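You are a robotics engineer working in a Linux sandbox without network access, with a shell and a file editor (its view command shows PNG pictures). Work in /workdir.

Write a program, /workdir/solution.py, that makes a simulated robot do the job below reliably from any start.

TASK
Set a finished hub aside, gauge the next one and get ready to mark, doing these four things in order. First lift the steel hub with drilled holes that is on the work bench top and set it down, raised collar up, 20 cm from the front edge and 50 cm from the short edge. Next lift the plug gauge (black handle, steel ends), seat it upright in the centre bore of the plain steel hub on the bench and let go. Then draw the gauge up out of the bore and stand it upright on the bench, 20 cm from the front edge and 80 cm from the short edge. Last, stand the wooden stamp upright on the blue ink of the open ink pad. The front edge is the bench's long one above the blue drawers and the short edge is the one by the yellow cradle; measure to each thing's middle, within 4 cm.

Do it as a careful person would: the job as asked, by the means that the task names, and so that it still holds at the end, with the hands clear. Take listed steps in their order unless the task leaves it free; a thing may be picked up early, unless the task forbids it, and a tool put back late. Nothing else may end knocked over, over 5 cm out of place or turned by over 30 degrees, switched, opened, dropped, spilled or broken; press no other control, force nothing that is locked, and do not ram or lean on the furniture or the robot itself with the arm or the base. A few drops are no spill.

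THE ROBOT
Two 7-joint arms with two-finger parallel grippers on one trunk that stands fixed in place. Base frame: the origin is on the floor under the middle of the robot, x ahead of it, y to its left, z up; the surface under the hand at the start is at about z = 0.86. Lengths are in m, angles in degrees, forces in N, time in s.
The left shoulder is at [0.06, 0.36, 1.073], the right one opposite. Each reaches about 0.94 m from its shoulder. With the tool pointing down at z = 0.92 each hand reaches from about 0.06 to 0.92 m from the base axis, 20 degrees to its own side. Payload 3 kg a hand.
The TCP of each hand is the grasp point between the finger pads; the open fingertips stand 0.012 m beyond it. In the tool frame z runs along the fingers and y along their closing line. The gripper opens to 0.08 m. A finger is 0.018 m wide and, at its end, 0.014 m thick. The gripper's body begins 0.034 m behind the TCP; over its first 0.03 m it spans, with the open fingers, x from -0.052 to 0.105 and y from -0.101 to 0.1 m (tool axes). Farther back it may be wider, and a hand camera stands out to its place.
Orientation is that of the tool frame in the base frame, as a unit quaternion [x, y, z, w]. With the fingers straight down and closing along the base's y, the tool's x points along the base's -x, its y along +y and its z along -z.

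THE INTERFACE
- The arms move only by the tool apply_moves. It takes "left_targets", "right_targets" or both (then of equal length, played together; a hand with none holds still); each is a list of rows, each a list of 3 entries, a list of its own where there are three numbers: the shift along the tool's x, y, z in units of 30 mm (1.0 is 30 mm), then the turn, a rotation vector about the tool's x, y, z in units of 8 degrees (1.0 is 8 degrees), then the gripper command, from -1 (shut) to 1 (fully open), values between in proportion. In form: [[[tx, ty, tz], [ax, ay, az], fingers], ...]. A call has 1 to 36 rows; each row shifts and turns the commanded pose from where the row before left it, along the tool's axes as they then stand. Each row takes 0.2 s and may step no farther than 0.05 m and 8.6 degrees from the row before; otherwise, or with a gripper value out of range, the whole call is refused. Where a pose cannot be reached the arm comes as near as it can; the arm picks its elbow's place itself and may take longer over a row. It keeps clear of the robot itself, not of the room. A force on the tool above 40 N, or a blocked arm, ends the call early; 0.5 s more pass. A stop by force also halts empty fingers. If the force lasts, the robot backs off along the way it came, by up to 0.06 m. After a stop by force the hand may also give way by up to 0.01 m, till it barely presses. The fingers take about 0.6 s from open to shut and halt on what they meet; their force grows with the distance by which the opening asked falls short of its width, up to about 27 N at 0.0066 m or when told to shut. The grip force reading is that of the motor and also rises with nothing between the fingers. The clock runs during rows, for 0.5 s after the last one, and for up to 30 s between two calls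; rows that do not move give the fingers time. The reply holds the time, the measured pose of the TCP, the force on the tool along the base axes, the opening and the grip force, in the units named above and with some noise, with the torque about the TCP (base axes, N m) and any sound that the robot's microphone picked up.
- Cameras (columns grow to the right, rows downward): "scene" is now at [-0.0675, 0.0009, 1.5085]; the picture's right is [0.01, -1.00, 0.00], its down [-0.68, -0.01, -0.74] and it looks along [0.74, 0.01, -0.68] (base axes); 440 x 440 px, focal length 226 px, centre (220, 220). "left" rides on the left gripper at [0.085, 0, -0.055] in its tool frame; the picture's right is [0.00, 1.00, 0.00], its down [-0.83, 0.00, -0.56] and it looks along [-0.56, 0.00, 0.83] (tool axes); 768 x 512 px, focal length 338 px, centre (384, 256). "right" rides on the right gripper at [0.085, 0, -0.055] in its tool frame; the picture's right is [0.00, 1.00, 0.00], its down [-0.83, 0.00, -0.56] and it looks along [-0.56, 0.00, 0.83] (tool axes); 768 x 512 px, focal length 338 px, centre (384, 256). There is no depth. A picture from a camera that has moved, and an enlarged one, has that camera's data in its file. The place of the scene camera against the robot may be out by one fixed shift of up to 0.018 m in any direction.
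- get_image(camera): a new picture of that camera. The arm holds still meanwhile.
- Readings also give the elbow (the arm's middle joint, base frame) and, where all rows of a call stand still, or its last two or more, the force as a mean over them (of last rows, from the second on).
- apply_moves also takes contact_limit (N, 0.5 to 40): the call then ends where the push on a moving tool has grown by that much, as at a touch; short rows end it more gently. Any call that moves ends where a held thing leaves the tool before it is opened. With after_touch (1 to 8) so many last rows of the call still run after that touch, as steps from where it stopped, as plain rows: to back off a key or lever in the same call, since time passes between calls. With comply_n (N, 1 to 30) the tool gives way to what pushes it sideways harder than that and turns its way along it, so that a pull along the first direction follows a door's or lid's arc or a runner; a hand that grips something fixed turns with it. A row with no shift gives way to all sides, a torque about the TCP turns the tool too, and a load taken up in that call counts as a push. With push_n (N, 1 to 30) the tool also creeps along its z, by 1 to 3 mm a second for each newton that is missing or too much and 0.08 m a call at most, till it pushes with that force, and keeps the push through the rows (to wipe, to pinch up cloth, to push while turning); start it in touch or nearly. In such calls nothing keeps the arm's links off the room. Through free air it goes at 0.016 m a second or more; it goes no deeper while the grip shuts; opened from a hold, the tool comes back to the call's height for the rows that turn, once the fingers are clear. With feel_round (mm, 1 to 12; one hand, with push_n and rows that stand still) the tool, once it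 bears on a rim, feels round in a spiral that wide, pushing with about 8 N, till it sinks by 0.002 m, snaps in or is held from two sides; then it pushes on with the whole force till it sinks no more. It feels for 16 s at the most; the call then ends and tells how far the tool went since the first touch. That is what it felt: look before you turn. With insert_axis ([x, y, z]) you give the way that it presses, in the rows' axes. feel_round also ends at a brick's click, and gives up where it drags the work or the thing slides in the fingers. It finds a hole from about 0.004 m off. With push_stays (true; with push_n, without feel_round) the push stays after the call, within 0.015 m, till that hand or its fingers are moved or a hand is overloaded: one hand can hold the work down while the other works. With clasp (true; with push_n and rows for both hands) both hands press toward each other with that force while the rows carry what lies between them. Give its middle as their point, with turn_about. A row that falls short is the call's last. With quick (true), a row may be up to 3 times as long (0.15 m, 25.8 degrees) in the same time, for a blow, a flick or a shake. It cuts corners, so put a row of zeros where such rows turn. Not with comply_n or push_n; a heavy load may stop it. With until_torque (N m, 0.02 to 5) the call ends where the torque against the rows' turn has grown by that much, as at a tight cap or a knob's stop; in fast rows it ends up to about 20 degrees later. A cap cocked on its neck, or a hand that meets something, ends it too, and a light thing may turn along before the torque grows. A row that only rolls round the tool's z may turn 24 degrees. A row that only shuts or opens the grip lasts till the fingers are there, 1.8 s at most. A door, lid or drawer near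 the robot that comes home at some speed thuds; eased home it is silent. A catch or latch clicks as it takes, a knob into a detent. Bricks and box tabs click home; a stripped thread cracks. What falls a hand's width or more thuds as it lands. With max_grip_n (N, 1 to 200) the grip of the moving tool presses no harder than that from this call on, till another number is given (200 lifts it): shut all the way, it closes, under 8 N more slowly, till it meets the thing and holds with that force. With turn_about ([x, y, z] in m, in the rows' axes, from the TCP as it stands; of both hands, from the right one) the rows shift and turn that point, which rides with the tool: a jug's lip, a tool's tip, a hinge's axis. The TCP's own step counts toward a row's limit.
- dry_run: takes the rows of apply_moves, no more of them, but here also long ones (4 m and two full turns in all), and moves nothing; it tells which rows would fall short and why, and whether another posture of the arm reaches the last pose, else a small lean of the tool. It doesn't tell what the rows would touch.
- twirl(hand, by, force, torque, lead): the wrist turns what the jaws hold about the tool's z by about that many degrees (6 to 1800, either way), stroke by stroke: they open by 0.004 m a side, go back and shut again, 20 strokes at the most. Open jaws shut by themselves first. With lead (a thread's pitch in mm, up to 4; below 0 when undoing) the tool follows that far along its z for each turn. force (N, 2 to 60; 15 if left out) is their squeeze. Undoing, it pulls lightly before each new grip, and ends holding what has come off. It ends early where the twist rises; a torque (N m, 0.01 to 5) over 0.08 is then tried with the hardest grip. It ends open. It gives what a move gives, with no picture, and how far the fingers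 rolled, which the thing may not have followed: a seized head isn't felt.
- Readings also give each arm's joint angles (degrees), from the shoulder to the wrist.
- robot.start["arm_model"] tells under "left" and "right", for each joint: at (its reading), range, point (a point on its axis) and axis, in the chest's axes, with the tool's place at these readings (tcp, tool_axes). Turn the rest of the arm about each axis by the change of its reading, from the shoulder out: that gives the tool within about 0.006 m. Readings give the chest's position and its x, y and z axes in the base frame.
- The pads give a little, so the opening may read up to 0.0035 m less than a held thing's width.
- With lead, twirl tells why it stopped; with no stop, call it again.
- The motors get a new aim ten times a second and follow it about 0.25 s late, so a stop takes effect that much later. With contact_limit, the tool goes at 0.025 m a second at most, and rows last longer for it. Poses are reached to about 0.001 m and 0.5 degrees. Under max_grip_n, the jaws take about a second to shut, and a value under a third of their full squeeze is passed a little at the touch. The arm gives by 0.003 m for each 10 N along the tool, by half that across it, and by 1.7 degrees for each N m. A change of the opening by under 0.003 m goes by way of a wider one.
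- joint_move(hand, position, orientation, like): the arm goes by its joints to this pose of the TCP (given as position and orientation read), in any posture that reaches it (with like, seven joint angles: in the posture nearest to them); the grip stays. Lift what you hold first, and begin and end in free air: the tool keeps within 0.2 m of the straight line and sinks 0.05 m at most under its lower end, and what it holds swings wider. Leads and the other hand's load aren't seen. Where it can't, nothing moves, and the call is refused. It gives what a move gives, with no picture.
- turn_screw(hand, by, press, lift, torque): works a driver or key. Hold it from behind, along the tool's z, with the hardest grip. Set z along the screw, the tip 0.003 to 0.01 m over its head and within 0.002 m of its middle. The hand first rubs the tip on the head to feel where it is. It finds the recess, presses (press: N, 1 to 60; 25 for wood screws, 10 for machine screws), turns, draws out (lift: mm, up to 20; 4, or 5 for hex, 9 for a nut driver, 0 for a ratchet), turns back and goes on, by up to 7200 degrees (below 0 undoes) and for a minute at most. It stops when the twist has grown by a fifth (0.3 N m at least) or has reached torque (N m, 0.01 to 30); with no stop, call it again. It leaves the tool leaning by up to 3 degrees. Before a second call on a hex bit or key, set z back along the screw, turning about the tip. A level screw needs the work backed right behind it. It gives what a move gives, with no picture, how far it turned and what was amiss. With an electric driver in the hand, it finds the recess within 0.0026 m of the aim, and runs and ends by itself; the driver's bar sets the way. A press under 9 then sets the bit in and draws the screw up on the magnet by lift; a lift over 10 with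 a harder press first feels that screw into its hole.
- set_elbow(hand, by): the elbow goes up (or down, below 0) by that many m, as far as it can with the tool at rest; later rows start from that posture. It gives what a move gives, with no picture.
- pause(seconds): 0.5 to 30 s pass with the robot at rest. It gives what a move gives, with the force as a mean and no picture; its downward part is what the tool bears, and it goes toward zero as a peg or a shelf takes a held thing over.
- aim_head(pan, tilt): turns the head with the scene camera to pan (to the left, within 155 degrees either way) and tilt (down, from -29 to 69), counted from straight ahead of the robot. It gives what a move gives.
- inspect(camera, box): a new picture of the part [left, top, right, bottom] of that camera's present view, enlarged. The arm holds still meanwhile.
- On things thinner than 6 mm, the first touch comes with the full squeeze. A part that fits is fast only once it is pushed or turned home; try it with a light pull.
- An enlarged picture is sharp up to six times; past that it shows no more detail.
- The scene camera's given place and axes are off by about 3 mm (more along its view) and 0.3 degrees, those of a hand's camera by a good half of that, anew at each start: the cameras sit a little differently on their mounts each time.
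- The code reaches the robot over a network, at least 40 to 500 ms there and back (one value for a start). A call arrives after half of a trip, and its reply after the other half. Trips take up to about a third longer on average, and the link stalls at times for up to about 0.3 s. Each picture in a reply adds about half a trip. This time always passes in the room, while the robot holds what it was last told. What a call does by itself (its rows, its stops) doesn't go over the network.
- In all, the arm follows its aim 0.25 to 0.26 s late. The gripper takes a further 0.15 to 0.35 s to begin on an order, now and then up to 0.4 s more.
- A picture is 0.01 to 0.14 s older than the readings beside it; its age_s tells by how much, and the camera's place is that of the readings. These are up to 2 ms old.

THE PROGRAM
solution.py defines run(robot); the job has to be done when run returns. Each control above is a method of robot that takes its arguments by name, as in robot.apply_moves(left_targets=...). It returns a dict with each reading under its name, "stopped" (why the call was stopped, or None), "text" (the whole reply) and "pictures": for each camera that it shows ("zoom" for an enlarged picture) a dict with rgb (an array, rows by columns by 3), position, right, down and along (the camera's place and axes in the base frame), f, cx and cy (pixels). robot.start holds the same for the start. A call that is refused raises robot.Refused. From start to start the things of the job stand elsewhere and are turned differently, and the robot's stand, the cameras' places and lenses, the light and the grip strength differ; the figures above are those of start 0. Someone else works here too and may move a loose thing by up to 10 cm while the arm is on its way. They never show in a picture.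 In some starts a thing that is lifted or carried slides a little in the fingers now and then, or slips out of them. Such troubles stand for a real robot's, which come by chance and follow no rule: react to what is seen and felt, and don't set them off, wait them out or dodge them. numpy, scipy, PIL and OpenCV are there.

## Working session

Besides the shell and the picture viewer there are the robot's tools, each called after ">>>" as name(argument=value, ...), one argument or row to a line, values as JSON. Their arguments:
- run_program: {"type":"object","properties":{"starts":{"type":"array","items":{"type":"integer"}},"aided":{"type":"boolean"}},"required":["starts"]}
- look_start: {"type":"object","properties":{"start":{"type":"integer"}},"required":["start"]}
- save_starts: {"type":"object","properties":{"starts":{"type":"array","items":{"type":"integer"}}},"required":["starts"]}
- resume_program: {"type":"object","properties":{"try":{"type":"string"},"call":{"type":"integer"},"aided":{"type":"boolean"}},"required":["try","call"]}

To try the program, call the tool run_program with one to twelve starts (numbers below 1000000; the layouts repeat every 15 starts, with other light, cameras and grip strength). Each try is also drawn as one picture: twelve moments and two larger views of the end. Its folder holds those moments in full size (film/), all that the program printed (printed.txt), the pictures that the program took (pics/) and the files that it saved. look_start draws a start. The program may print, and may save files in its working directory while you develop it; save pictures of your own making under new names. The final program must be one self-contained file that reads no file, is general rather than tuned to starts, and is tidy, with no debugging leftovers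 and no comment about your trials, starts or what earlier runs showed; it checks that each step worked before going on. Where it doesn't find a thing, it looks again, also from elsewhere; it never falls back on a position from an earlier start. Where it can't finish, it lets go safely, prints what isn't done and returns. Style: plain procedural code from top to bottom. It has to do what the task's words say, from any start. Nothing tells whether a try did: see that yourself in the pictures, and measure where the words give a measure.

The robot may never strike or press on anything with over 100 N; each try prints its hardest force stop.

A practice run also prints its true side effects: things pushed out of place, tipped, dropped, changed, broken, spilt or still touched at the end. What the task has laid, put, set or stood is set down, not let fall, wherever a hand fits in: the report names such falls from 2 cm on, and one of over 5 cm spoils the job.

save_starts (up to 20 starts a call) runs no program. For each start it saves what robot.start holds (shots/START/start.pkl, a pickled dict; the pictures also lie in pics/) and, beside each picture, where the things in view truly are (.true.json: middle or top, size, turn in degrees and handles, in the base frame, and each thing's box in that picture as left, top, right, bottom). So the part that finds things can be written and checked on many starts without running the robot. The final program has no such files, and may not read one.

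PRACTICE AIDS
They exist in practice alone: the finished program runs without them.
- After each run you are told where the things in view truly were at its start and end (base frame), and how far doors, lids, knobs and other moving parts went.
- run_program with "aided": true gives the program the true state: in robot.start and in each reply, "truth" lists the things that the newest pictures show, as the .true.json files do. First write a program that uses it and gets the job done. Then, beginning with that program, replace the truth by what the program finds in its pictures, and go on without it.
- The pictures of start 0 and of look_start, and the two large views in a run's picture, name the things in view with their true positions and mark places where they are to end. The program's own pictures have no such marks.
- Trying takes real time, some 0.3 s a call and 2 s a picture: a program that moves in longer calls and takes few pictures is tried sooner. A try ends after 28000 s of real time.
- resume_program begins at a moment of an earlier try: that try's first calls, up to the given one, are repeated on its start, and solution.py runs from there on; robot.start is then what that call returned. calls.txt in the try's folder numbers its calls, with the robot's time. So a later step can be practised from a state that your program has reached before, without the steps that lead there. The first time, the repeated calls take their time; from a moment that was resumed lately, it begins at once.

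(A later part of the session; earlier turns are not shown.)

```bash
cd /workdir && cat src/p5_robot.py src/p6_plans.py
```

```text
# ---------------------------------------------------------------- moving and looking

# Left position, right position and lean: two views of the bench's front, three for stereo.
SURVEY = [((0.38, 0.56, 1.25), (0.38, -0.16, 1.25), -12),
          ((0.40, 0.20, 1.28), (0.40, -0.42, 1.28), -4),
          ((0.43, 0.36, 1.27), (0.43, -0.23, 1.27), 24),
          ((0.47, 0.28, 1.32), (0.47, -0.31, 1.32), 24),
          ((0.50, 0.36, 1.37), (0.50, -0.23, 1.37), 24)]
SURVEY_OFFSETS = [(0, 0, 0), (-0.05, -0.07, -0.02), (0.04, 0.07, 0.02)]
SEARCH_REACH = 0.7


def measured(job, hand):
    reading = job["reading"]
    return np.array(reading[hand + "_position"]), Rotation.from_quat(reading[hand + "_orientation"]).as_matrix()


def joint_angles(job, hand):
    return np.radians(job["reading"][hand + "_joint angles"])


def finger_gap(job, hand):
    return job["reading"][hand + "_finger_gap"]


def held_pose(job):
    return compose(job["aim"][job["held"]["hand"]], job["held"]["pose"])


def still_held(job):
    """Whether something keeps the fingers from going all the way."""
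    hand = job["held"]["hand"]
    if job["grip"][hand] == OPEN:
        return finger_gap(job, hand) < 0.035
    return finger_gap(job, hand) > 0.008 and job["reading"][hand + "_grip_force"] > 5


def check_grip(job):
    if job["held"] and not still_held(job):
        job["reading"] = job["robot"].pause(seconds=1.0)
        if not still_held(job):
            name, place = job["held"]["name"], on_bench(held_pose(job)[0])
            job["things"][name], job["held"] = {"origin": place, "rotation": np.eye(3)}, None
            raise Trouble(f"the {name} is not in the fingers")


def rows_along(start, path, grip):
    rows = []
    for pose in path:
        shift, rotation = compose(inverse(start), pose)
        rows.append([(shift / 0.03).tolist(),
                     (Rotation.from_matrix(rotation).as_rotvec(degrees=True) / 8).tolist(), grip])
        start = pose
    return rows


def follow(job, paths, **options):
    """Move the hands along their paths. Returns whether a touch ended the move."""
    soft = "comply_n" in options or "push_n" in options
    length = max(map(len, paths.values()))
    for first in range(0, length, 36):
        parts = {hand: (path + path[-1:] * (length - len(path)))[first:first + 36] for hand, path in paths.items()}
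        rows = {hand + "_targets": rows_along(job["aim"][hand], part, job["grip"][hand])
                for hand, part in parts.items()}
        job["reading"] = job["robot"].apply_moves(**rows, **options)
        stopped = job["reading"]["stopped"]
        reached = {hand: measured(job, hand) for hand in parts}
        goals = {hand: part[-1] for hand, part in parts.items()}
        astray = not soft and any(np.linalg.norm(reached[hand][0] - goal[0]) > 0.025
                                  or turn_between(reached[hand][1], goal[1]) > 5 for hand, goal in goals.items())
        cut_short = stopped or "out of reach" in job["reading"]["text"]
        job["aim"].update(reached if cut_short or astray or soft else goals)
        check_grip(job)
        if stopped and "as much as was asked" in stopped:
            return True
        if stopped or astray:
            raise Trouble(stopped or "a hand fell short of its pose")
    return False


def move(job, hand, goal, step=0.028, **options):
    return follow(job, {hand: line(job["arms"][hand], job["aim"][hand], goal, step) + [goal]}, **options)


def move_exactly(job, hand, goal, step=0.028, **options):
    """Move from where the hand is measured to be, which takes out what it has fallen short by."""
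    job["aim"][hand] = measured(job, hand)
    return move(job, hand, goal, step, **options)


def creep(job, hand, path, push, **options):
    """Play a short path while the tool creeps down until it pushes that hard; up if the push is below 0."""
    way = job["aim"][hand][1].T @ UP * -np.sign(push)
    follow(job, {hand: path}, push_n=abs(push), insert_axis=way.tolist(), **options)


def set_grip(job, hand, grip):
    if job["grip"][hand] != grip:
        job["grip"][hand] = grip
        follow(job, {hand: [job["aim"][hand]]})


def borne_weight(job, hand):
    job["reading"] = job["robot"].pause(seconds=0.5)
    return -job["reading"][hand + "_mean force"][2]


def in_reach(job, hand, path):
    """The robot's own verdict on a path from where the hand is."""
    picked = [path[i] for i in np.unique(np.linspace(0, len(path) - 1, 34).round().astype(int))]
    try:
        reply = job["robot"].dry_run(**{hand + "_targets": rows_along(job["aim"][hand], picked, job["grip"][hand])})
    except job["robot"].Refused:
        return True
    return "short" not in reply["text"]


def park(job, hand):
    """Take an empty hand out of the way, and untwist the arm if its shoulder has wound up."""
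    arm, rest = job["arms"][hand], rest_pose(hand)
    if np.linalg.norm(job["aim"][hand][0] - rest[0]) > 0.01:
        follow(job, {hand: travel_path(arm, job["aim"][hand], rest)})
        if abs(joint_angles(job, hand)[2]) > np.radians(60):
            try:
                job["reading"] = job["robot"].joint_move(
                    hand=hand, position=rest[0].tolist(), like=np.degrees(arm["at"]).tolist(),
                    orientation=Rotation.from_matrix(rest[1]).as_quat().tolist())
                job["aim"][hand] = measured(job, hand)
            except job["robot"].Refused:
                print(f"The {hand} arm keeps its posture.")


def take_view(job, hand):
    picture = job["robot"].get_image(camera=hand)["pictures"][hand]
    return make_view(picture, finger_gap(job, hand), job["lens"][hand])


def find(name, views, middle, reach, floors):
    if name.endswith("hub"):
        hubs = [hub for hub in find_hubs(views, middle, reach) if (hub["holes"] > 0.2) == (name == "drilled hub")]
        return dict(hubs[0], rotation=np.eye(3)) if hubs else None
    if name == "ink":
        return find_ink(views, middle, reach)
    return (find_gauge if name == "gauge" else find_stamp)(views, middle, reach, floors)


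def find_again(job, name, view):
    """Find a thing anew in a view; returns how far it is from where it was thought to be."""
    known = job["things"][name]
    found = find(name, [view], known["origin"], 0.14, known.get("floors", ON_BENCH))
    if found is None:
        raise Trouble(f"the {name} is not in sight where it was")
    job["things"][name] = found
    return flat_distance(found["origin"], known["origin"])


def survey_views(job, offset):
    views = {hand: [] for hand in HANDS}
    for *positions, lean in SURVEY:
        goals = [(np.add(position, offset), tool_rotation(0, lean)) for position in positions]
        follow(job, {hand: travel_path(job["arms"][hand], job["aim"][hand], goal) + [goal]
                     for hand, goal in zip(HANDS, goals)})
        for hand in HANDS:
            views[hand].append(take_view(job, hand))
    return views


def search(job, name, views):
    """Find a thing round the place where it was last known to be, or else anywhere on the bench."""
    known = job["things"].get(name)
    near = known and find(name, views, known["origin"], 0.25, FLOORS.get(name))
    if near and (near.get("floors", ON_BENCH) == ON_BENCH or beneath({"things": {**job["things"], name: near}}, name)):
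        return near
    return find(name, views, on_bench((SEARCH_REACH, 0)), SEARCH_REACH, ON_BENCH)


def look_over_bench(job, names):
    """One round of views. Returns those of the named things that it shows, and points on all that stands there."""
    views = survey_views(job, SURVEY_OFFSETS[job["surveys"] % len(SURVEY_OFFSETS)])
    if job["surveys"] == 0:
        for hand in HANDS:
            job["lens"][hand].update(calibrate_lens(views[hand], job["lens"][hand]))
            views[hand] = [make_view(view["picture"], view["gap"], job["lens"][hand]) for view in views[hand]]
    job["surveys"] += 1
    job["bench"] = job.get("bench") or find_bench([views[hand][0] for hand in HANDS])
    points = [confirmed(stereo_points(views[hand][3], views[hand][2::2]), views[hand][3],
                        views[hand][:2] + views[other_hand(hand)]) for hand in HANDS]
    found = {name: search(job, name, views["left"] + views["right"]) for name in names}
    return {name: thing for name, thing in found.items() if thing}, np.vstack(points)


def survey(job, wanted):
    """Look over the bench with both hands, from other places too if a wanted thing is missing."""
    job["unseen"] = THINGS
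    for _ in SURVEY_OFFSETS:
        found, points = look_over_bench(job, job["unseen"])
        job["things"].update(found)
        job["field"] = distance_field(height_map(points, thing_spheres(job, ())))
        job["unseen"] = [name for name in job["unseen"] if name not in found]
        missing = [name for name in wanted if name in job["unseen"]] + ([] if job["bench"] else ["bench's edges"])
        if not missing:
            return
    raise Trouble("not found: " + ", ".join(missing))



# ---------------------------------------------------------------- choosing grasps and routes

OVER_COLLAR = 0.047

# Extra height and sideways detour of a carry.
ROUTES = [(0, 0), (0, 0.07), (0, -0.07), (0, 0.15), (0, -0.15), (0.035, 0), (0.08, 0), (0.15, 0)]

# How far a lying thing is lifted before it is tipped upright, and the shifts that it may make meanwhile.
# The gauge would swing down in the pads, so its foot stays on the bench.
RAISINGS = {"gauge": (0.002, [np.zeros(3)]), "stamp": (0.02, [np.zeros(3), *circle(0.11, 0.0, 6)])}

# Grips that haul a lying thing to open bench where it has no room to be raised: how far up it they are, the gap
# there, the hand's leans toward its top and its rolls round it, the least height of the TCP, and the lifts.
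# Held by its plug, the gauge can only be drawn along.
HAULS = {"gauge": [{"height": 0.062, "gap": 0.021, "leans": (0, -10, 10, -18, 18), "rolls": (0, -14, 14),
                    "lowest": 0.028, "lifts": (0.02, 0.05, 0.1)},
                   {"height": 0.015, "gap": 0.046, "leans": (15, 25, 35, 45, 55), "rolls": (0,), "lifts": (0.002,)}],
         "stamp": [{"height": 0.059, "gap": 0.031, "leans": (0, -20, 20, -40), "rolls": (0,),
                    "lifts": (0.02, 0.05, 0.1)}]}
HAUL_COST = 8


def thing_pose(job, name):
    return job["things"][name]["origin"], job["things"][name]["rotation"]


def upright(job, name):
    return job["things"][name]["rotation"][2, 2] > 0.9


def grip_point(job, name, grip=None):
    """Where the TCP grips a thing: on its axis, but high enough for the fingertips to stay clear."""
    (origin, rotation), grip = thing_pose(job, name), grip or GRIPS[name]
    point = origin + grip["height"] * rotation[:, 2]
    return on_bench(point, max(point[2] - BENCH_Z, grip.get("lowest", 0.019)))


def beneath(job, name):
    """The things on or in which a thing may be resting."""
    ends = (job["things"][name]["origin"], grip_point(job, name))
    return [other for other in ("drilled hub", "plain hub", "ink") if other in job["things"] and other != name
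            and min(flat_distance(end, job["things"][other]["origin"]) for end in ends) < HUB_RADIUS + 0.015]


def backed_off(pose):
    """The pose from which the hand comes at a grasp, and from which it sees the thing."""
    lean = angle_between(pose[1][:, 2], -UP)
    return shifted(pose, -(0.08 + lean / 700) * pose[1][:, 2])


def way_out(job, hand, name):
    """A path on which the hand leaves a thing: back along the fingers or, where that is barred, more upward."""
    start, shares = job["aim"][hand], np.array([1.0, 0.6, 0.3, -0.1])
    goals = [shifted(start, share * (backed_off(start)[0] - start[0]) + (0.115 - 0.1 * share) * UP) for share in shares]
    paths = [line(job["arms"][hand], start, goal, 0.01) + [goal] for goal in goals]
    costs, _ = rate(job, hand, paths, joint_angles(job, hand), name, THINGS)
    return paths[np.argmin(costs - 3 * shares)]


def grasp_options(job, hand, name, grip):
    """Grasps of a thing, each with a cost, which is higher where one like it has just failed.

    To be raised, a lying thing is gripped from its top end.
    """
    (origin, rotation), leans = thing_pose(job, name), grip["leans"]
    if upright(job, name):
        radial = bearing(origin - job["arms"][hand]["points"][0])
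        tools = [(tool_rotation(radial + way, lean), abs(way) / 60 + 4 * abs(lean - leans[0]) / np.ptp(leans))
                 for way, lean in itertools.product(range(-105, 106, 15), leans)]
    elif grip in HAULS[name]:
        tools = [(turn(rotation[:, 2], roll) @ tool_rotation(bearing(rotation[:, 2]), lean, spin),
                  HAUL_COST + abs(lean) / 10 + abs(roll) / 5)
                 for lean, roll, spin in itertools.product(leans, grip["rolls"], (0, 180))]
    else:
        ways = (0, -15, 15, -30, 30) if name == "stamp" else (0,)
        tools = [(tool_rotation(bearing(-rotation[:, 2]) + way, lean, spin), abs(way) / 8 + abs(lean - 35) / 20)
                 for way, lean, spin in itertools.product(ways, (5, 15, 25, 35, 45), (0, 180))]
    point = grip_point(job, name, grip)
    failed = [tool for place, tool in job["failed grasps"] if flat_distance(place, point) < 0.015]
    return [{"hand": hand, "grip": grip, "grasp": (point, tool), "middle": origin,
             "cost": cost + 4 * sum(turn_between(tool, other) < 25 for other in failed),
             "held": compose(inverse((point, tool)), (origin, rotation))} for tool, cost in tools]


def cheapest(options, costs):
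    for option, cost in zip(options, costs):
        option["cost"] += cost
    return sorted([option for option in options if option["cost"] < 100], key=lambda option: option["cost"])


def best_grasps(job, hand, name, grip):
    arm = job["arms"][hand]
    options = grasp_options(job, hand, name, grip)
    for option in options:
        hover = backed_off(option["grasp"])
        option["approach"] = travel_path(arm, job["aim"][hand], hover) + line(arm, hover, option["grasp"])
    costs, angles = rate(job, hand, [option["approach"] for option in options], joint_angles(job, hand),
                         name, beneath(job, name))
    return cheapest([dict(option, angles=end) for option, end in zip(options, angles)], costs)


def rate_routes(job, name, routes, supports):
    if not routes:
        return []
    loads = np.array([placed(SPHERES[name.split()[-1]], route["held"]) for route in routes])
    costs, _ = rate(job, routes[0]["hand"], [route["carry"] + route["ending"] for route in routes],
                    np.array([route["angles"] for route in routes]), name, supports, loads)
    return cheapest(routes, costs)


def best_carries(job, name, starts, target):
    """Routes from some starts to above a target, cheapest first.

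    A target has its place, the things that it lies on or in, the height from which to set down,
    and for a thing that is to be aligned, the direction of its long side.
    """
    routes = []
    on_hub = any(other.endswith("hub") for other in beneath(job, name))
    height = max(target["place"][2] + target["above"], BENCH_Z + OVER_COLLAR * on_hub)
    for start in starts:
        spins = [(spin, abs(spin) / 60) for spin in range(-120, 121, 20)]
        if "along" in target:
            square = target["along"] - bearing((start["grasp"][1] @ start["held"][1])[:, 0])
            spins = [(spin + off, abs(spin) / 120 + abs(off) / 8) for spin in (square % 180, square % 180 - 180)
                     for off in (0, -12, 12)]
        for (spin, cost), (extra, detour) in itertools.product(spins, ROUTES):
            path = carry_path(start["grasp"], start["middle"], target["place"] + target["above"] * UP,
                              spin, max(height - start["middle"][2], 0) + extra, detour)
            routes.append(dict(start, carry=path, ending=[shifted(path[-1], -target["above"] * UP)] * 2,
                               cost=start["cost"] + cost + 40 * extra + 6 * abs(detour)))
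    return rate_routes(job, name, routes, beneath(job, name) + target["on"])


def best_raisings(job, name, starts):
    """Ways to tip a lying thing upright from some starts, cheapest first."""
    routes, floor, (rise, shifts) = [], job["things"][name]["floors"][0][0], RAISINGS[name]
    for start, spin, shift in itertools.product(starts, range(-180, 181, 30), shifts):
        raising = (floor, rise, spin, shift)
        path = raising_path(start["grasp"], thing_pose(job, name), *raising)
        if over_bench(job["bench"], path[-1][0], 0.06):
            routes.append(dict(start, raising=raising, carry=path, ending=[shifted(path[-1], -(rise + 0.01) * UP)] * 2,
                               cost=start["cost"] + abs(spin) / 60 + 10 * np.linalg.norm(shift)))
    return rate_routes(job, name, routes, beneath(job, name))


def open_place(job, name):
    """A place on the bench with room all round, where both arms reach."""
    steps = np.linspace(-0.21, 0.21, 15)
    wish = bench_point(job["bench"], 0.25, 0.85)
    spots = level_grid(wish[0] + steps, wish[1] + steps, 0.0).reshape(-1, 3)
    room = clearance(job, spots + 0.02 * UP, thing_spheres(job, [name]))
    merit = np.minimum(room, 0.16) - 0.2 * np.linalg.norm(spots - wish, axis=1) + over_bench(job["bench"], spots, 0.14)
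    return spots[np.argmax(merit)]


def best_hauls(job, hand, name, grip):
    """Grasps and routes that take a lying thing, still lying, to open bench, cheapest first."""
    routes, floors = [], job["things"][name]["floors"][0]
    supports = beneath(job, name) if max(floors) else []
    lifts = [lift for lift in grip["lifts"] if lift > OVER_COLLAR or not supports]
    middle = on_bench((job["things"][name]["origin"] + grip_point(job, name)) / 2, min(floors))
    goal = open_place(job, name) + grip["lifts"][0] * UP
    for start, spin, lift, detour in itertools.product(best_grasps(job, hand, name, grip)[:4], range(-90, 91, 30),
                                                       lifts, (0, 0.07, -0.07, 0.15, -0.15)):
        haul = (middle, goal, spin, lift, detour)
        routes.append(dict(start, haul=haul, carry=carry_path(start["grasp"], *haul), ending=[],
                           cost=start["cost"] + abs(spin) / 60 + 40 * lift + 6 * abs(detour)))
    return rate_routes(job, name, routes, supports)


def routes_for(job, hand, name, target):
    """A hand's ways to take a thing to a target or, if it lies, to raise or haul it; those of each grip by cost."""
    if not upright(job, name):
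        hauls = [route for grip in HAULS[name] for route in best_hauls(job, hand, name, grip)]
        return best_raisings(job, name, best_grasps(job, hand, name, GRIPS[name])) + hauls
    shoulder = job["arms"][hand]["points"][0]
    if max(flat_distance(end, shoulder) for end in (grip_point(job, name), target["place"])) > 0.95:
        return []
    grasps = best_grasps(job, hand, name, GRIPS[name])
    return best_carries(job, name, grasps[:6], target) or best_carries(job, name, grasps[6:30], target)


def plan_transfer(job, name, target):
    """The best hand, grasp and route for a thing that the robot finds to be in reach, or None."""
    plans = {id(route["grasp"]): route for hand in HANDS for route in routes_for(job, hand, name, target)[::-1]}
    for plan in sorted(plans.values(), key=lambda plan: plan["cost"])[:12]:
        park(job, other_hand(plan["hand"]))
        if in_reach(job, plan["hand"], plan["approach"] + plan["carry"] + plan["ending"]):
            return plan
    return None


def bench_target(job, name, wish, reach):
    """A target on the bench, near a wished place, where a thing has room."""
    steps = np.linspace(-reach, reach, 15)
    spots = level_grid(wish[0] + steps, wish[1] + steps, 0.0).reshape(-1, 3)
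    away = np.linalg.norm((spots - wish)[:, :2], axis=1)
    spheres = SPHERES[name.split()[-1]]
    room = (clearance(job, spots[:, None] + spheres[:, :3], thing_spheres(job, [name])) - spheres[:, 3]).min(1)
    allowed = (away <= reach + 1e-6) & over_bench(job["bench"], spots, 0.08)
    merit = np.minimum(room, min(reach, 0.05)) - 0.4 * away + allowed
    return {"place": spots[np.argmax(merit)], "on": [], "above": 0.054 if name.endswith("hub") else 0.026}
```

```bash
cd /workdir && cat src/p7_steps.py; cat dev/build.sh dev/drops.py dev/forcehaul.py dev/sub.py
```

```text
# ---------------------------------------------------------------- handling

def between_pads(job, hand, name, grip):
    """A thing's pose in the tool frame once the pads have centred it and, but for a ball knob, squared it."""
    origin, rotation = compose(inverse(measured(job, hand)), thing_pose(job, name))
    gripped = (origin + grip["height"] * rotation[:, 2]) * (1, 0, 1)
    if name != "stamp":
        rotation = turn_onto(rotation[:, 2], rotation[:, 2] * (1, 0, 1)) @ rotation
    return gripped - grip["height"] * rotation[:, 2], rotation


def close_in(job, name, plan):
    """Come at a thing, looking at it twice on the way, and grip it. False if it has been moved."""
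    hand, grip, hover = plan["hand"], plan["grip"], backed_off(plan["grasp"])
    planned_axis = thing_pose(job, name)[1][:, 2]
    follow(job, {hand: travel_path(job["arms"][hand], job["aim"][hand], hover) + [hover]})
    for share in (0.45, 0.0):
        find_again(job, name, take_view(job, hand))
        grasp = (grip_point(job, name, grip), plan["grasp"][1])
        if (flat_distance(grasp[0], plan["grasp"][0]) > 0.015
                or angle_between(thing_pose(job, name)[1][:, 2], planned_axis) > 12):
            move(job, hand, hover)
            return False
        if share:
            move_exactly(job, hand, shifted(grasp, share * (hover[0] - plan["grasp"][0])), 0.015)
    set_grip(job, hand, -GRIPS[name]["hold"])
    if move_exactly(job, hand, grasp, 0.006, contact_limit=8):
        raise Trouble(f"the fingers met something on their way to the {name}")
    job["held"] = {"hand": hand, "name": name, "pose": between_pads(job, hand, name, grip)}
    set_grip(job, hand, GRIPS[name]["hold"])
    if abs(finger_gap(job, hand) - grip["gap"]) > 0.007:
        let_go(job, hand)
        raise Trouble(f"the fingers have the {name} by the wrong part")
    return True


def pick_up(job, name, target_of):
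    """Grip a thing so that the hand can take it to its target; a lying one is stood up first.

    Returns that hand.
    """
    for _ in range(6):
        plan = plan_transfer(job, name, target_of())
        if plan is None:
            raise Trouble(f"no clear way to move the {name}")
        job["failed grasps"].append(plan["grasp"])
        if close_in(job, name, plan):
            job["failed grasps"].clear()
            hand = plan["hand"]
            if upright(job, name):
                return hand
            if "haul" in plan:
                follow(job, {hand: carry_path(job["aim"][hand], *plan["haul"])})
                lay_down(job)
                job["things"][name] = dict(zip(("origin", "rotation"), held_pose(job)), floors=ON_BENCH)
                let_go(job, hand)
                find_again(job, name, take_view(job, hand))
            else:
                follow(job, {hand: raising_path(job["aim"][hand], held_pose(job), *plan["raising"])})
                look_at_held(job)
                check_standing(job, hand, name, put_aside(job), 0.05)
    raise Trouble(f"the {name} does not stay in place")


def carry(job, target, short=0.0):
    """Take the held thing to just above a target, or that far short of it."""
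    hand, name = job["held"]["hand"], job["held"]["name"]
    start = {"hand": hand, "grasp": job["aim"][hand], "angles": joint_angles(job, hand),
             "held": job["held"]["pose"], "middle": held_pose(job)[0], "cost": 0.0}
    for route in best_carries(job, name, [start], target)[:8]:
        if in_reach(job, hand, route["carry"] + route["ending"]):
            path = [pose for pose in route["carry"] if flat_distance(pose[0], route["carry"][-1][0]) >= short]
            follow(job, {hand: path + path[-1:]})
            return
    raise Trouble(f"no clear way to carry the {name}")


def look_at_held(job):
    """Measure how the gauge or the stamp sits in the fingers; gives the view with it masked."""
    hand, name = job["held"]["hand"], job["held"]["name"]
    view = take_view(job, hand)
    fit, hulls = (fit_held_gauge, gauge_hulls) if name == "gauge" else (fit_held_stamp, stamp_hulls)
    pose, score = fit(view, *compose(view["pose"], job["held"]["pose"]))
    if score < 0.25:
        raise Trouble(f"the {name} is not seen in the fingers")
    job["held"]["pose"] = compose(inverse(view["pose"]), pose)
    covered = cv2.dilate(silhouette(view, hulls(*pose)), np.ones((9, 9)))
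    view = make_view(view["picture"], view["gap"], job["lens"][hand])
    view["free"] *= 1 - covered
    return view


def standing_at(job, place, spin=0.0):
    """The tool's pose in which the held thing stands upright at a place."""
    rotation = held_pose(job)[1]
    return compose((place, turn(UP, spin) @ turn_onto(rotation[:, 2], UP) @ rotation), inverse(job["held"]["pose"]))


def lower(job, place):
    """Lower the held thing onto a place, slowly at the end, until it is borne. Returns how far above it that was."""
    hand, name = job["held"]["hand"], job["held"]["name"]
    if held_pose(job)[0][2] > place[2] + 0.02:
        move(job, hand, standing_at(job, place + 0.018 * UP), 0.004, contact_limit=GRIPS[name]["touch"])
    for _ in range(2):
        if not move(job, hand, standing_at(job, place - 0.014 * UP), 0.001, contact_limit=GRIPS[name]["touch"]):
            raise Trouble(f"nothing bears the {name}")
        if held_pose(job)[0][2] < place[2] + 0.012:
            break
    return held_pose(job)[0][2] - place[2]


def lay_down(job):
    """Lower the held thing, turned as it is, until it is borne."""
    hand, name = job["held"]["hand"], job["held"]["name"]
    position, rotation = job["aim"][hand]
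    if not move(job, hand, (on_bench(position, 0.008), rotation), 0.0015, contact_limit=GRIPS[name]["touch"]):
        raise Trouble(f"nothing bears the {name}")


def set_down(job, target, spin=0.0):
    """Level the held thing above a target, lower it until it is borne, and let go."""
    hand, name = job["held"]["hand"], job["held"]["name"]
    move(job, hand, standing_at(job, target["place"] + target["above"] * UP, spin), 0.01)
    if lower(job, target["place"]) > 0.018:
        raise Trouble(f"the {name} met something on its way down")
    let_go(job, hand)


def put_aside(job):
    """Stand the held thing on the nearest free part of the bench. Returns that place."""
    target = bench_target(job, job["held"]["name"], held_pose(job)[0], 0.21)
    carry(job, target)
    set_down(job, target)
    return target["place"]


def let_go(job, hand):
    """Release the grip and draw the hand back, so that it sees what it has left."""
    held, job["held"] = job["held"], None
    if held:
        set_grip(job, hand, -GRIPS[held["name"]]["hold"])
        follow(job, {hand: [job["aim"][hand]] * 2})
    follow(job, {hand: way_out(job, hand, held and held["name"])})
    set_grip(job, hand, OPEN)


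def check_standing(job, hand, name, place, tolerance):
    """Look whether a thing that was let go stands at a place. Returns the view."""
    floor = place[2] - BENCH_Z
    job["things"][name] = {"origin": place, "rotation": np.eye(3), "floors": [(floor, floor)]}
    view = take_view(job, hand)
    if find_again(job, name, view) > tolerance or not upright(job, name):
        raise Trouble(f"the {name} does not stand where it should")
    return view


# ---------------------------------------------------------------- the four steps

SAFE_PULL = 15.0

# Distances from the bench's front edge and from its short edge.
GOALS = {"drilled hub": (0.2, 0.5), "gauge": (0.2, 0.8)}

# Where, by the same measure, the gauge changes hands if no arm reaches both it and the bore.
BETWEEN_ARMS = (0.33, 0.82)


def goal_of(job, name):
    return bench_point(job["bench"], *GOALS[name])


def set_hub_aside(job):
    def target_of():
        return bench_target(job, "drilled hub", goal_of(job, "drilled hub"), 0.02)

    hand = pick_up(job, "drilled hub", target_of)
    target = target_of()
    move(job, hand, shifted(job["aim"][hand], target["above"] * UP), 0.005)
    if borne_weight(job, hand) < 22:
        raise Trouble("the hub does not hang on the hand")
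    carry(job, target)
    set_down(job, target)
    check_standing(job, hand, "drilled hub", target["place"], 0.018)


def bore_target(job):
    return {"place": job["things"]["plain hub"]["origin"], "on": ["plain hub"], "above": OVER_COLLAR}


def plug_height(job):
    return held_pose(job)[0][2] - BENCH_Z


def in_bore(job):
    """Whether the held gauge's plug is inside the plain hub's bore."""
    hub = job["things"].get("plain hub")
    return bool(hub) and plug_height(job) < 0.031 and flat_distance(held_pose(job)[0], hub["origin"]) < 0.015


def rocking(job):
    """A path that rocks the held gauge round a narrow cone about its foot, which undoes a wedge."""
    foot = held_pose(job)[0]
    level = standing_at(job, foot)
    leans = 1.5 * np.sqrt(np.sin(np.linspace(0, np.pi, 20)[1:-1]))
    return [swing(level, foot, heading(60 * index), [lean])[0] for index, lean in enumerate(leans)] + [level]


def draw_up(job, hand):
    """Raise the gauge above the collar, out of the bore with no more pull than the pads can bear."""
    pull, wedged = 7.0, False
    for _ in range(12):
        if not in_bore(job):
            move(job, hand, standing_at(job, on_bench(held_pose(job)[0], OVER_COLLAR)), 0.008)
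            return
        before = plug_height(job)
        if wedged:
            creep(job, hand, rocking(job), 2 - pull)
        else:
            creep(job, hand, [job["aim"][hand]] * 6, -pull, comply_n=1)
        spare = SAFE_PULL + job["reading"][hand + "_wrist_force"][2]
        stalled = plug_height(job) - before < 0.004
        wedged = stalled and spare < 3 and not wedged
        if stalled:
            pull = float(np.clip(pull + spare, 5, SAFE_PULL))
    raise Trouble("the gauge sticks in the bore")


def stand_gauge(job, wish, reach):
    """Lift the gauge, from the bore or the bench, and stand it on the bench near a wished place."""
    hand = pick_up(job, "gauge", lambda: bench_target(job, "gauge", wish, reach))
    target = bench_target(job, "gauge", wish, reach)
    if in_bore(job):
        draw_up(job, hand)
        look_at_held(job)
        draw_up(job, hand)
    carry(job, target)
    look_at_held(job)
    set_down(job, target)
    check_standing(job, hand, "gauge", target["place"], 0.018)


def look_at_bore(job, hand):
    """Hold the gauge beside the plain hub's collar and measure both. Returns the bore's place."""
    for _ in range(4):
        target = bore_target(job)
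        if flat_distance(held_pose(job)[0], target["place"]) > 0.1:
            carry(job, target, 0.08)
        side, fingers = job["aim"][hand][1][:, 1], job["aim"][hand][1][:, 2]
        aside = 0.066 * side * np.sign(side @ (held_pose(job)[0] - target["place"]))
        place = target["place"] + target["above"] * UP + aside - 0.085 * fingers * (1, 1, 0)
        move(job, hand, standing_at(job, place), 0.012)
        view = look_at_held(job)
        if find_again(job, "plain hub", view) < 0.03:
            return fit_bore(view, job["things"]["plain hub"]["origin"])
    raise Trouble("the plain hub does not stay in place")


def try_bore(job, hand, place):
    """Lower the gauge into the bore, taken to be at that place, rocking it in where it wedges."""
    for height in (0.042, 0.038):
        if move_exactly(job, hand, standing_at(job, place + height * UP), 0.012, contact_limit=4):
            return
    move(job, hand, shifted(job["aim"][hand], -0.044 * UP), 0.003, contact_limit=8, comply_n=1)
    for _ in range(4):
        if in_bore(job) and plug_height(job) > 0.003:
            creep(job, hand, rocking(job), 10)


def gauge_the_hub(job):
    if upright(job, "gauge") and plan_transfer(job, "gauge", bore_target(job)) is None:
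        stand_gauge(job, bench_point(job["bench"], *BETWEEN_ARMS), 0.07)
    hand = pick_up(job, "gauge", lambda: bore_target(job))
    draw_up(job, hand)
    for radius, first in ((0.0015, 0), (0.0015, 60), (0.003, 30)):
        bore = look_at_bore(job, hand)
        draw_up(job, hand)
        for nudge in [np.zeros(3)] + [radius * heading(first + way) for way in (0, 120, 240)]:
            try_bore(job, hand, bore + nudge)
            height = plug_height(job)
            if height <= 0.003:
                let_go(job, hand)
                check_standing(job, hand, "gauge", bore, 0.005)
                return
            draw_up(job, hand)
            if not 0.031 < height < 0.037:
                break
    raise Trouble("the gauge does not go into the bore")


def put_gauge_back(job):
    stand_gauge(job, goal_of(job, "gauge"), 0.02)


def ink_target(job):
    origin, rotation = thing_pose(job, "ink")
    return {"place": origin, "on": ["ink"], "above": 0.024, "along": bearing(rotation[:, 0])}


def stamp_on_ink(job, tolerance):
    origin, rotation = compose(inverse(thing_pose(job, "ink")), thing_pose(job, "stamp"))
    corners = origin + (box_corners((-1, 1), (-1, 1), (0,)) * STAMP_BASE) @ rotation.T
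    return upright(job, "stamp") and np.all(np.abs(corners[:, :2]) < np.array(INK_SIZE) / 2 + tolerance)


def ink_the_stamp(job):
    hand = pick_up(job, "stamp", lambda: ink_target(job))
    for _ in range(4):
        carry(job, ink_target(job))
        moved = find_again(job, "ink", look_at_held(job))
        target = ink_target(job)
        askew = (target["along"] - bearing(held_pose(job)[1][:, 0]) + 90) % 180 - 90
        if moved < 0.02 and abs(askew) < 25:
            break
    else:
        raise Trouble("the ink pad does not stay in place")
    set_down(job, target, askew - np.clip(askew, -10, 10))
    find_again(job, "ink", check_standing(job, hand, "stamp", target["place"], 0.03))
    if not stamp_on_ink(job, 0.0):
        raise Trouble("the stamp is not wholly on the ink")


def in_place(job, name):
    """Whether the last survey showed a thing upright where it is to end."""
    if name in job["unseen"] or not upright(job, name):
        return False
    if name == "stamp":
        return stamp_on_ink(job, 0.008)
    return flat_distance(job["things"][name]["origin"], goal_of(job, name)) < 0.035


def clear_hands(job):
    """Set down whatever is held, open the fingers and take the hands away."""
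    lying = job["held"] and held_pose(job)[1][2, 2] < 0.7
    for put_down in [lay_down] if lying else [put_aside, lay_down]:
        try:
            if job["held"] and not (job["held"]["name"] == "gauge" and in_bore(job)):
                put_down(job)
        except (Trouble, job["robot"].Refused) as trouble:
            print("While setting down:", trouble)
    for hand in 2 * sorted(HANDS, key=lambda hand: job["aim"][hand][0][2]):
        try:
            if job["held"] or job["grip"][hand] == SHUT or job["aim"][hand][0][2] < BENCH_Z + 0.16:
                let_go(job, hand)
            park(job, hand)
        except (Trouble, job["robot"].Refused) as trouble:
            print("While drawing back:", trouble)


# Each step's words, its procedure, the things that it needs and the thing that it leaves in its last place.
STEPS = [("set the drilled hub aside", set_hub_aside, ["drilled hub"], "drilled hub"),
         ("seat the gauge in the plain hub", gauge_the_hub, ["gauge", "plain hub"], None),
         ("stand the gauge on the bench", put_gauge_back, ["gauge"], "gauge"),
         ("stand the stamp on the ink", ink_the_stamp, ["stamp", "ink"], "stamp")]


def attempt(job, words, step, needed):
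    """Carry out a step, looking over the bench and starting it anew after any trouble."""
    for retry in range(10):
        try:
            if retry or any(name in job["unseen"] for name in needed):
                survey(job, needed)
            step(job)
            return True
        except (Trouble, job["robot"].Refused) as trouble:
            print(f"Trying to {words}: {trouble}")
            clear_hands(job)
    return False


def undone_steps(job):
    """Look over the result. Returns the steps that are not seen to hold."""
    placing = [step for step in STEPS if step[3]]
    clear_hands(job)
    try:
        survey(job, [step[3] for step in placing])
    except (Trouble, job["robot"].Refused) as trouble:
        print("While looking over the result:", trouble)
    return [step for step in placing if not in_place(job, step[3])]


def run(robot):
    start = robot.start
    job = {"robot": robot, "reading": start, "held": None, "things": {}, "unseen": THINGS, "surveys": 0,
           "field": np.ones(MAP_SHAPE, np.float32), "failed grasps": [],
           "grip": dict.fromkeys(HANDS, OPEN), "arms": {hand: read_arm(start, hand) for hand in HANDS}}
    job["aim"] = {hand: (measured(job, hand)[0], job["arms"][hand]["tool"]) for hand in HANDS}
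    job["lens"] = {hand: new_lens(start["pictures"][hand], job["aim"][hand]) for hand in HANDS}
    to_do = list(STEPS)
    for _ in range(3):
        while to_do and attempt(job, *to_do[0][:3]):
            to_do.pop(0)
        if to_do:
            break
        to_do = undone_steps(job)
        if not to_do:
            break
    clear_hands(job)
    print("Not done: " + "; ".join(step[0] for step in to_do) if to_do else "All four steps are done.")
#!/bin/bash
cd /workdir; cat src/p*.py > solution.py; [ "$1" = final ] || cat dev/log.py >> solution.py; python -m py_compile solution.py && wc -l solution.py

# ---- dev: let the gauge and the stamp fall during a carry
_rng2 = np.random.default_rng(int(_time.time() * 1000) % 100000); _left = {'gauge': 2, 'stamp': 2}; _follow = follow; _carry = carry; _in_carry = []
def carry(job, target, short=0.0):
    _in_carry.append(1)
    try: _carry(job, target, short)
    finally: _in_carry.pop()
def follow(job, paths, **options):
    held = job['held']
    if _in_carry and held and _left.get(held['name'], 0) and len(paths[held['hand']]) > 7 and len(paths[held['hand']]) > 10:
        hand = held['hand']; path = paths[hand][:36]; k = int(np.clip(len(path) * _rng2.uniform(0.3, 0.65), 1, len(path) - 5)); _left[held['name']] -= 1
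        part = path[:k + 6]; rows = rows_along(job['aim'][hand], part, SHUT)
        for r in rows[k:]: r[2] = (GRIPS[held['name']]['gap'] + 0.006) / 0.04 - 1
        _log('SAY While testing: drop', held['name'], np.round(part[k][0], 3))
        job['reading'] = job['robot'].apply_moves(**{hand + '_targets': rows}); job['aim'][hand] = measured(job, hand)
        return _follow(job, {hand: [job['aim'][hand]] * 5})
    return _follow(job, paths, **options)

# ---- dev: prefer a haul after each drop
_pick_up = pick_up; _lay_down = lay_down
def pick_up(job, name, target_of):
    global HAUL_COST
    HAUL_COST = -30
    return _pick_up(job, name, target_of)
def lay_down(job):
    global HAUL_COST
    HAUL_COST = 8
    _lay_down(job)
def sub(p,a,b):
    p='/workdir/src/'+p if '/' not in p else p
    s=open(p).read(); assert s.count(a)==1,(p,a,s.count(a)); open(p,'w').write(s.replace(a,b))
```

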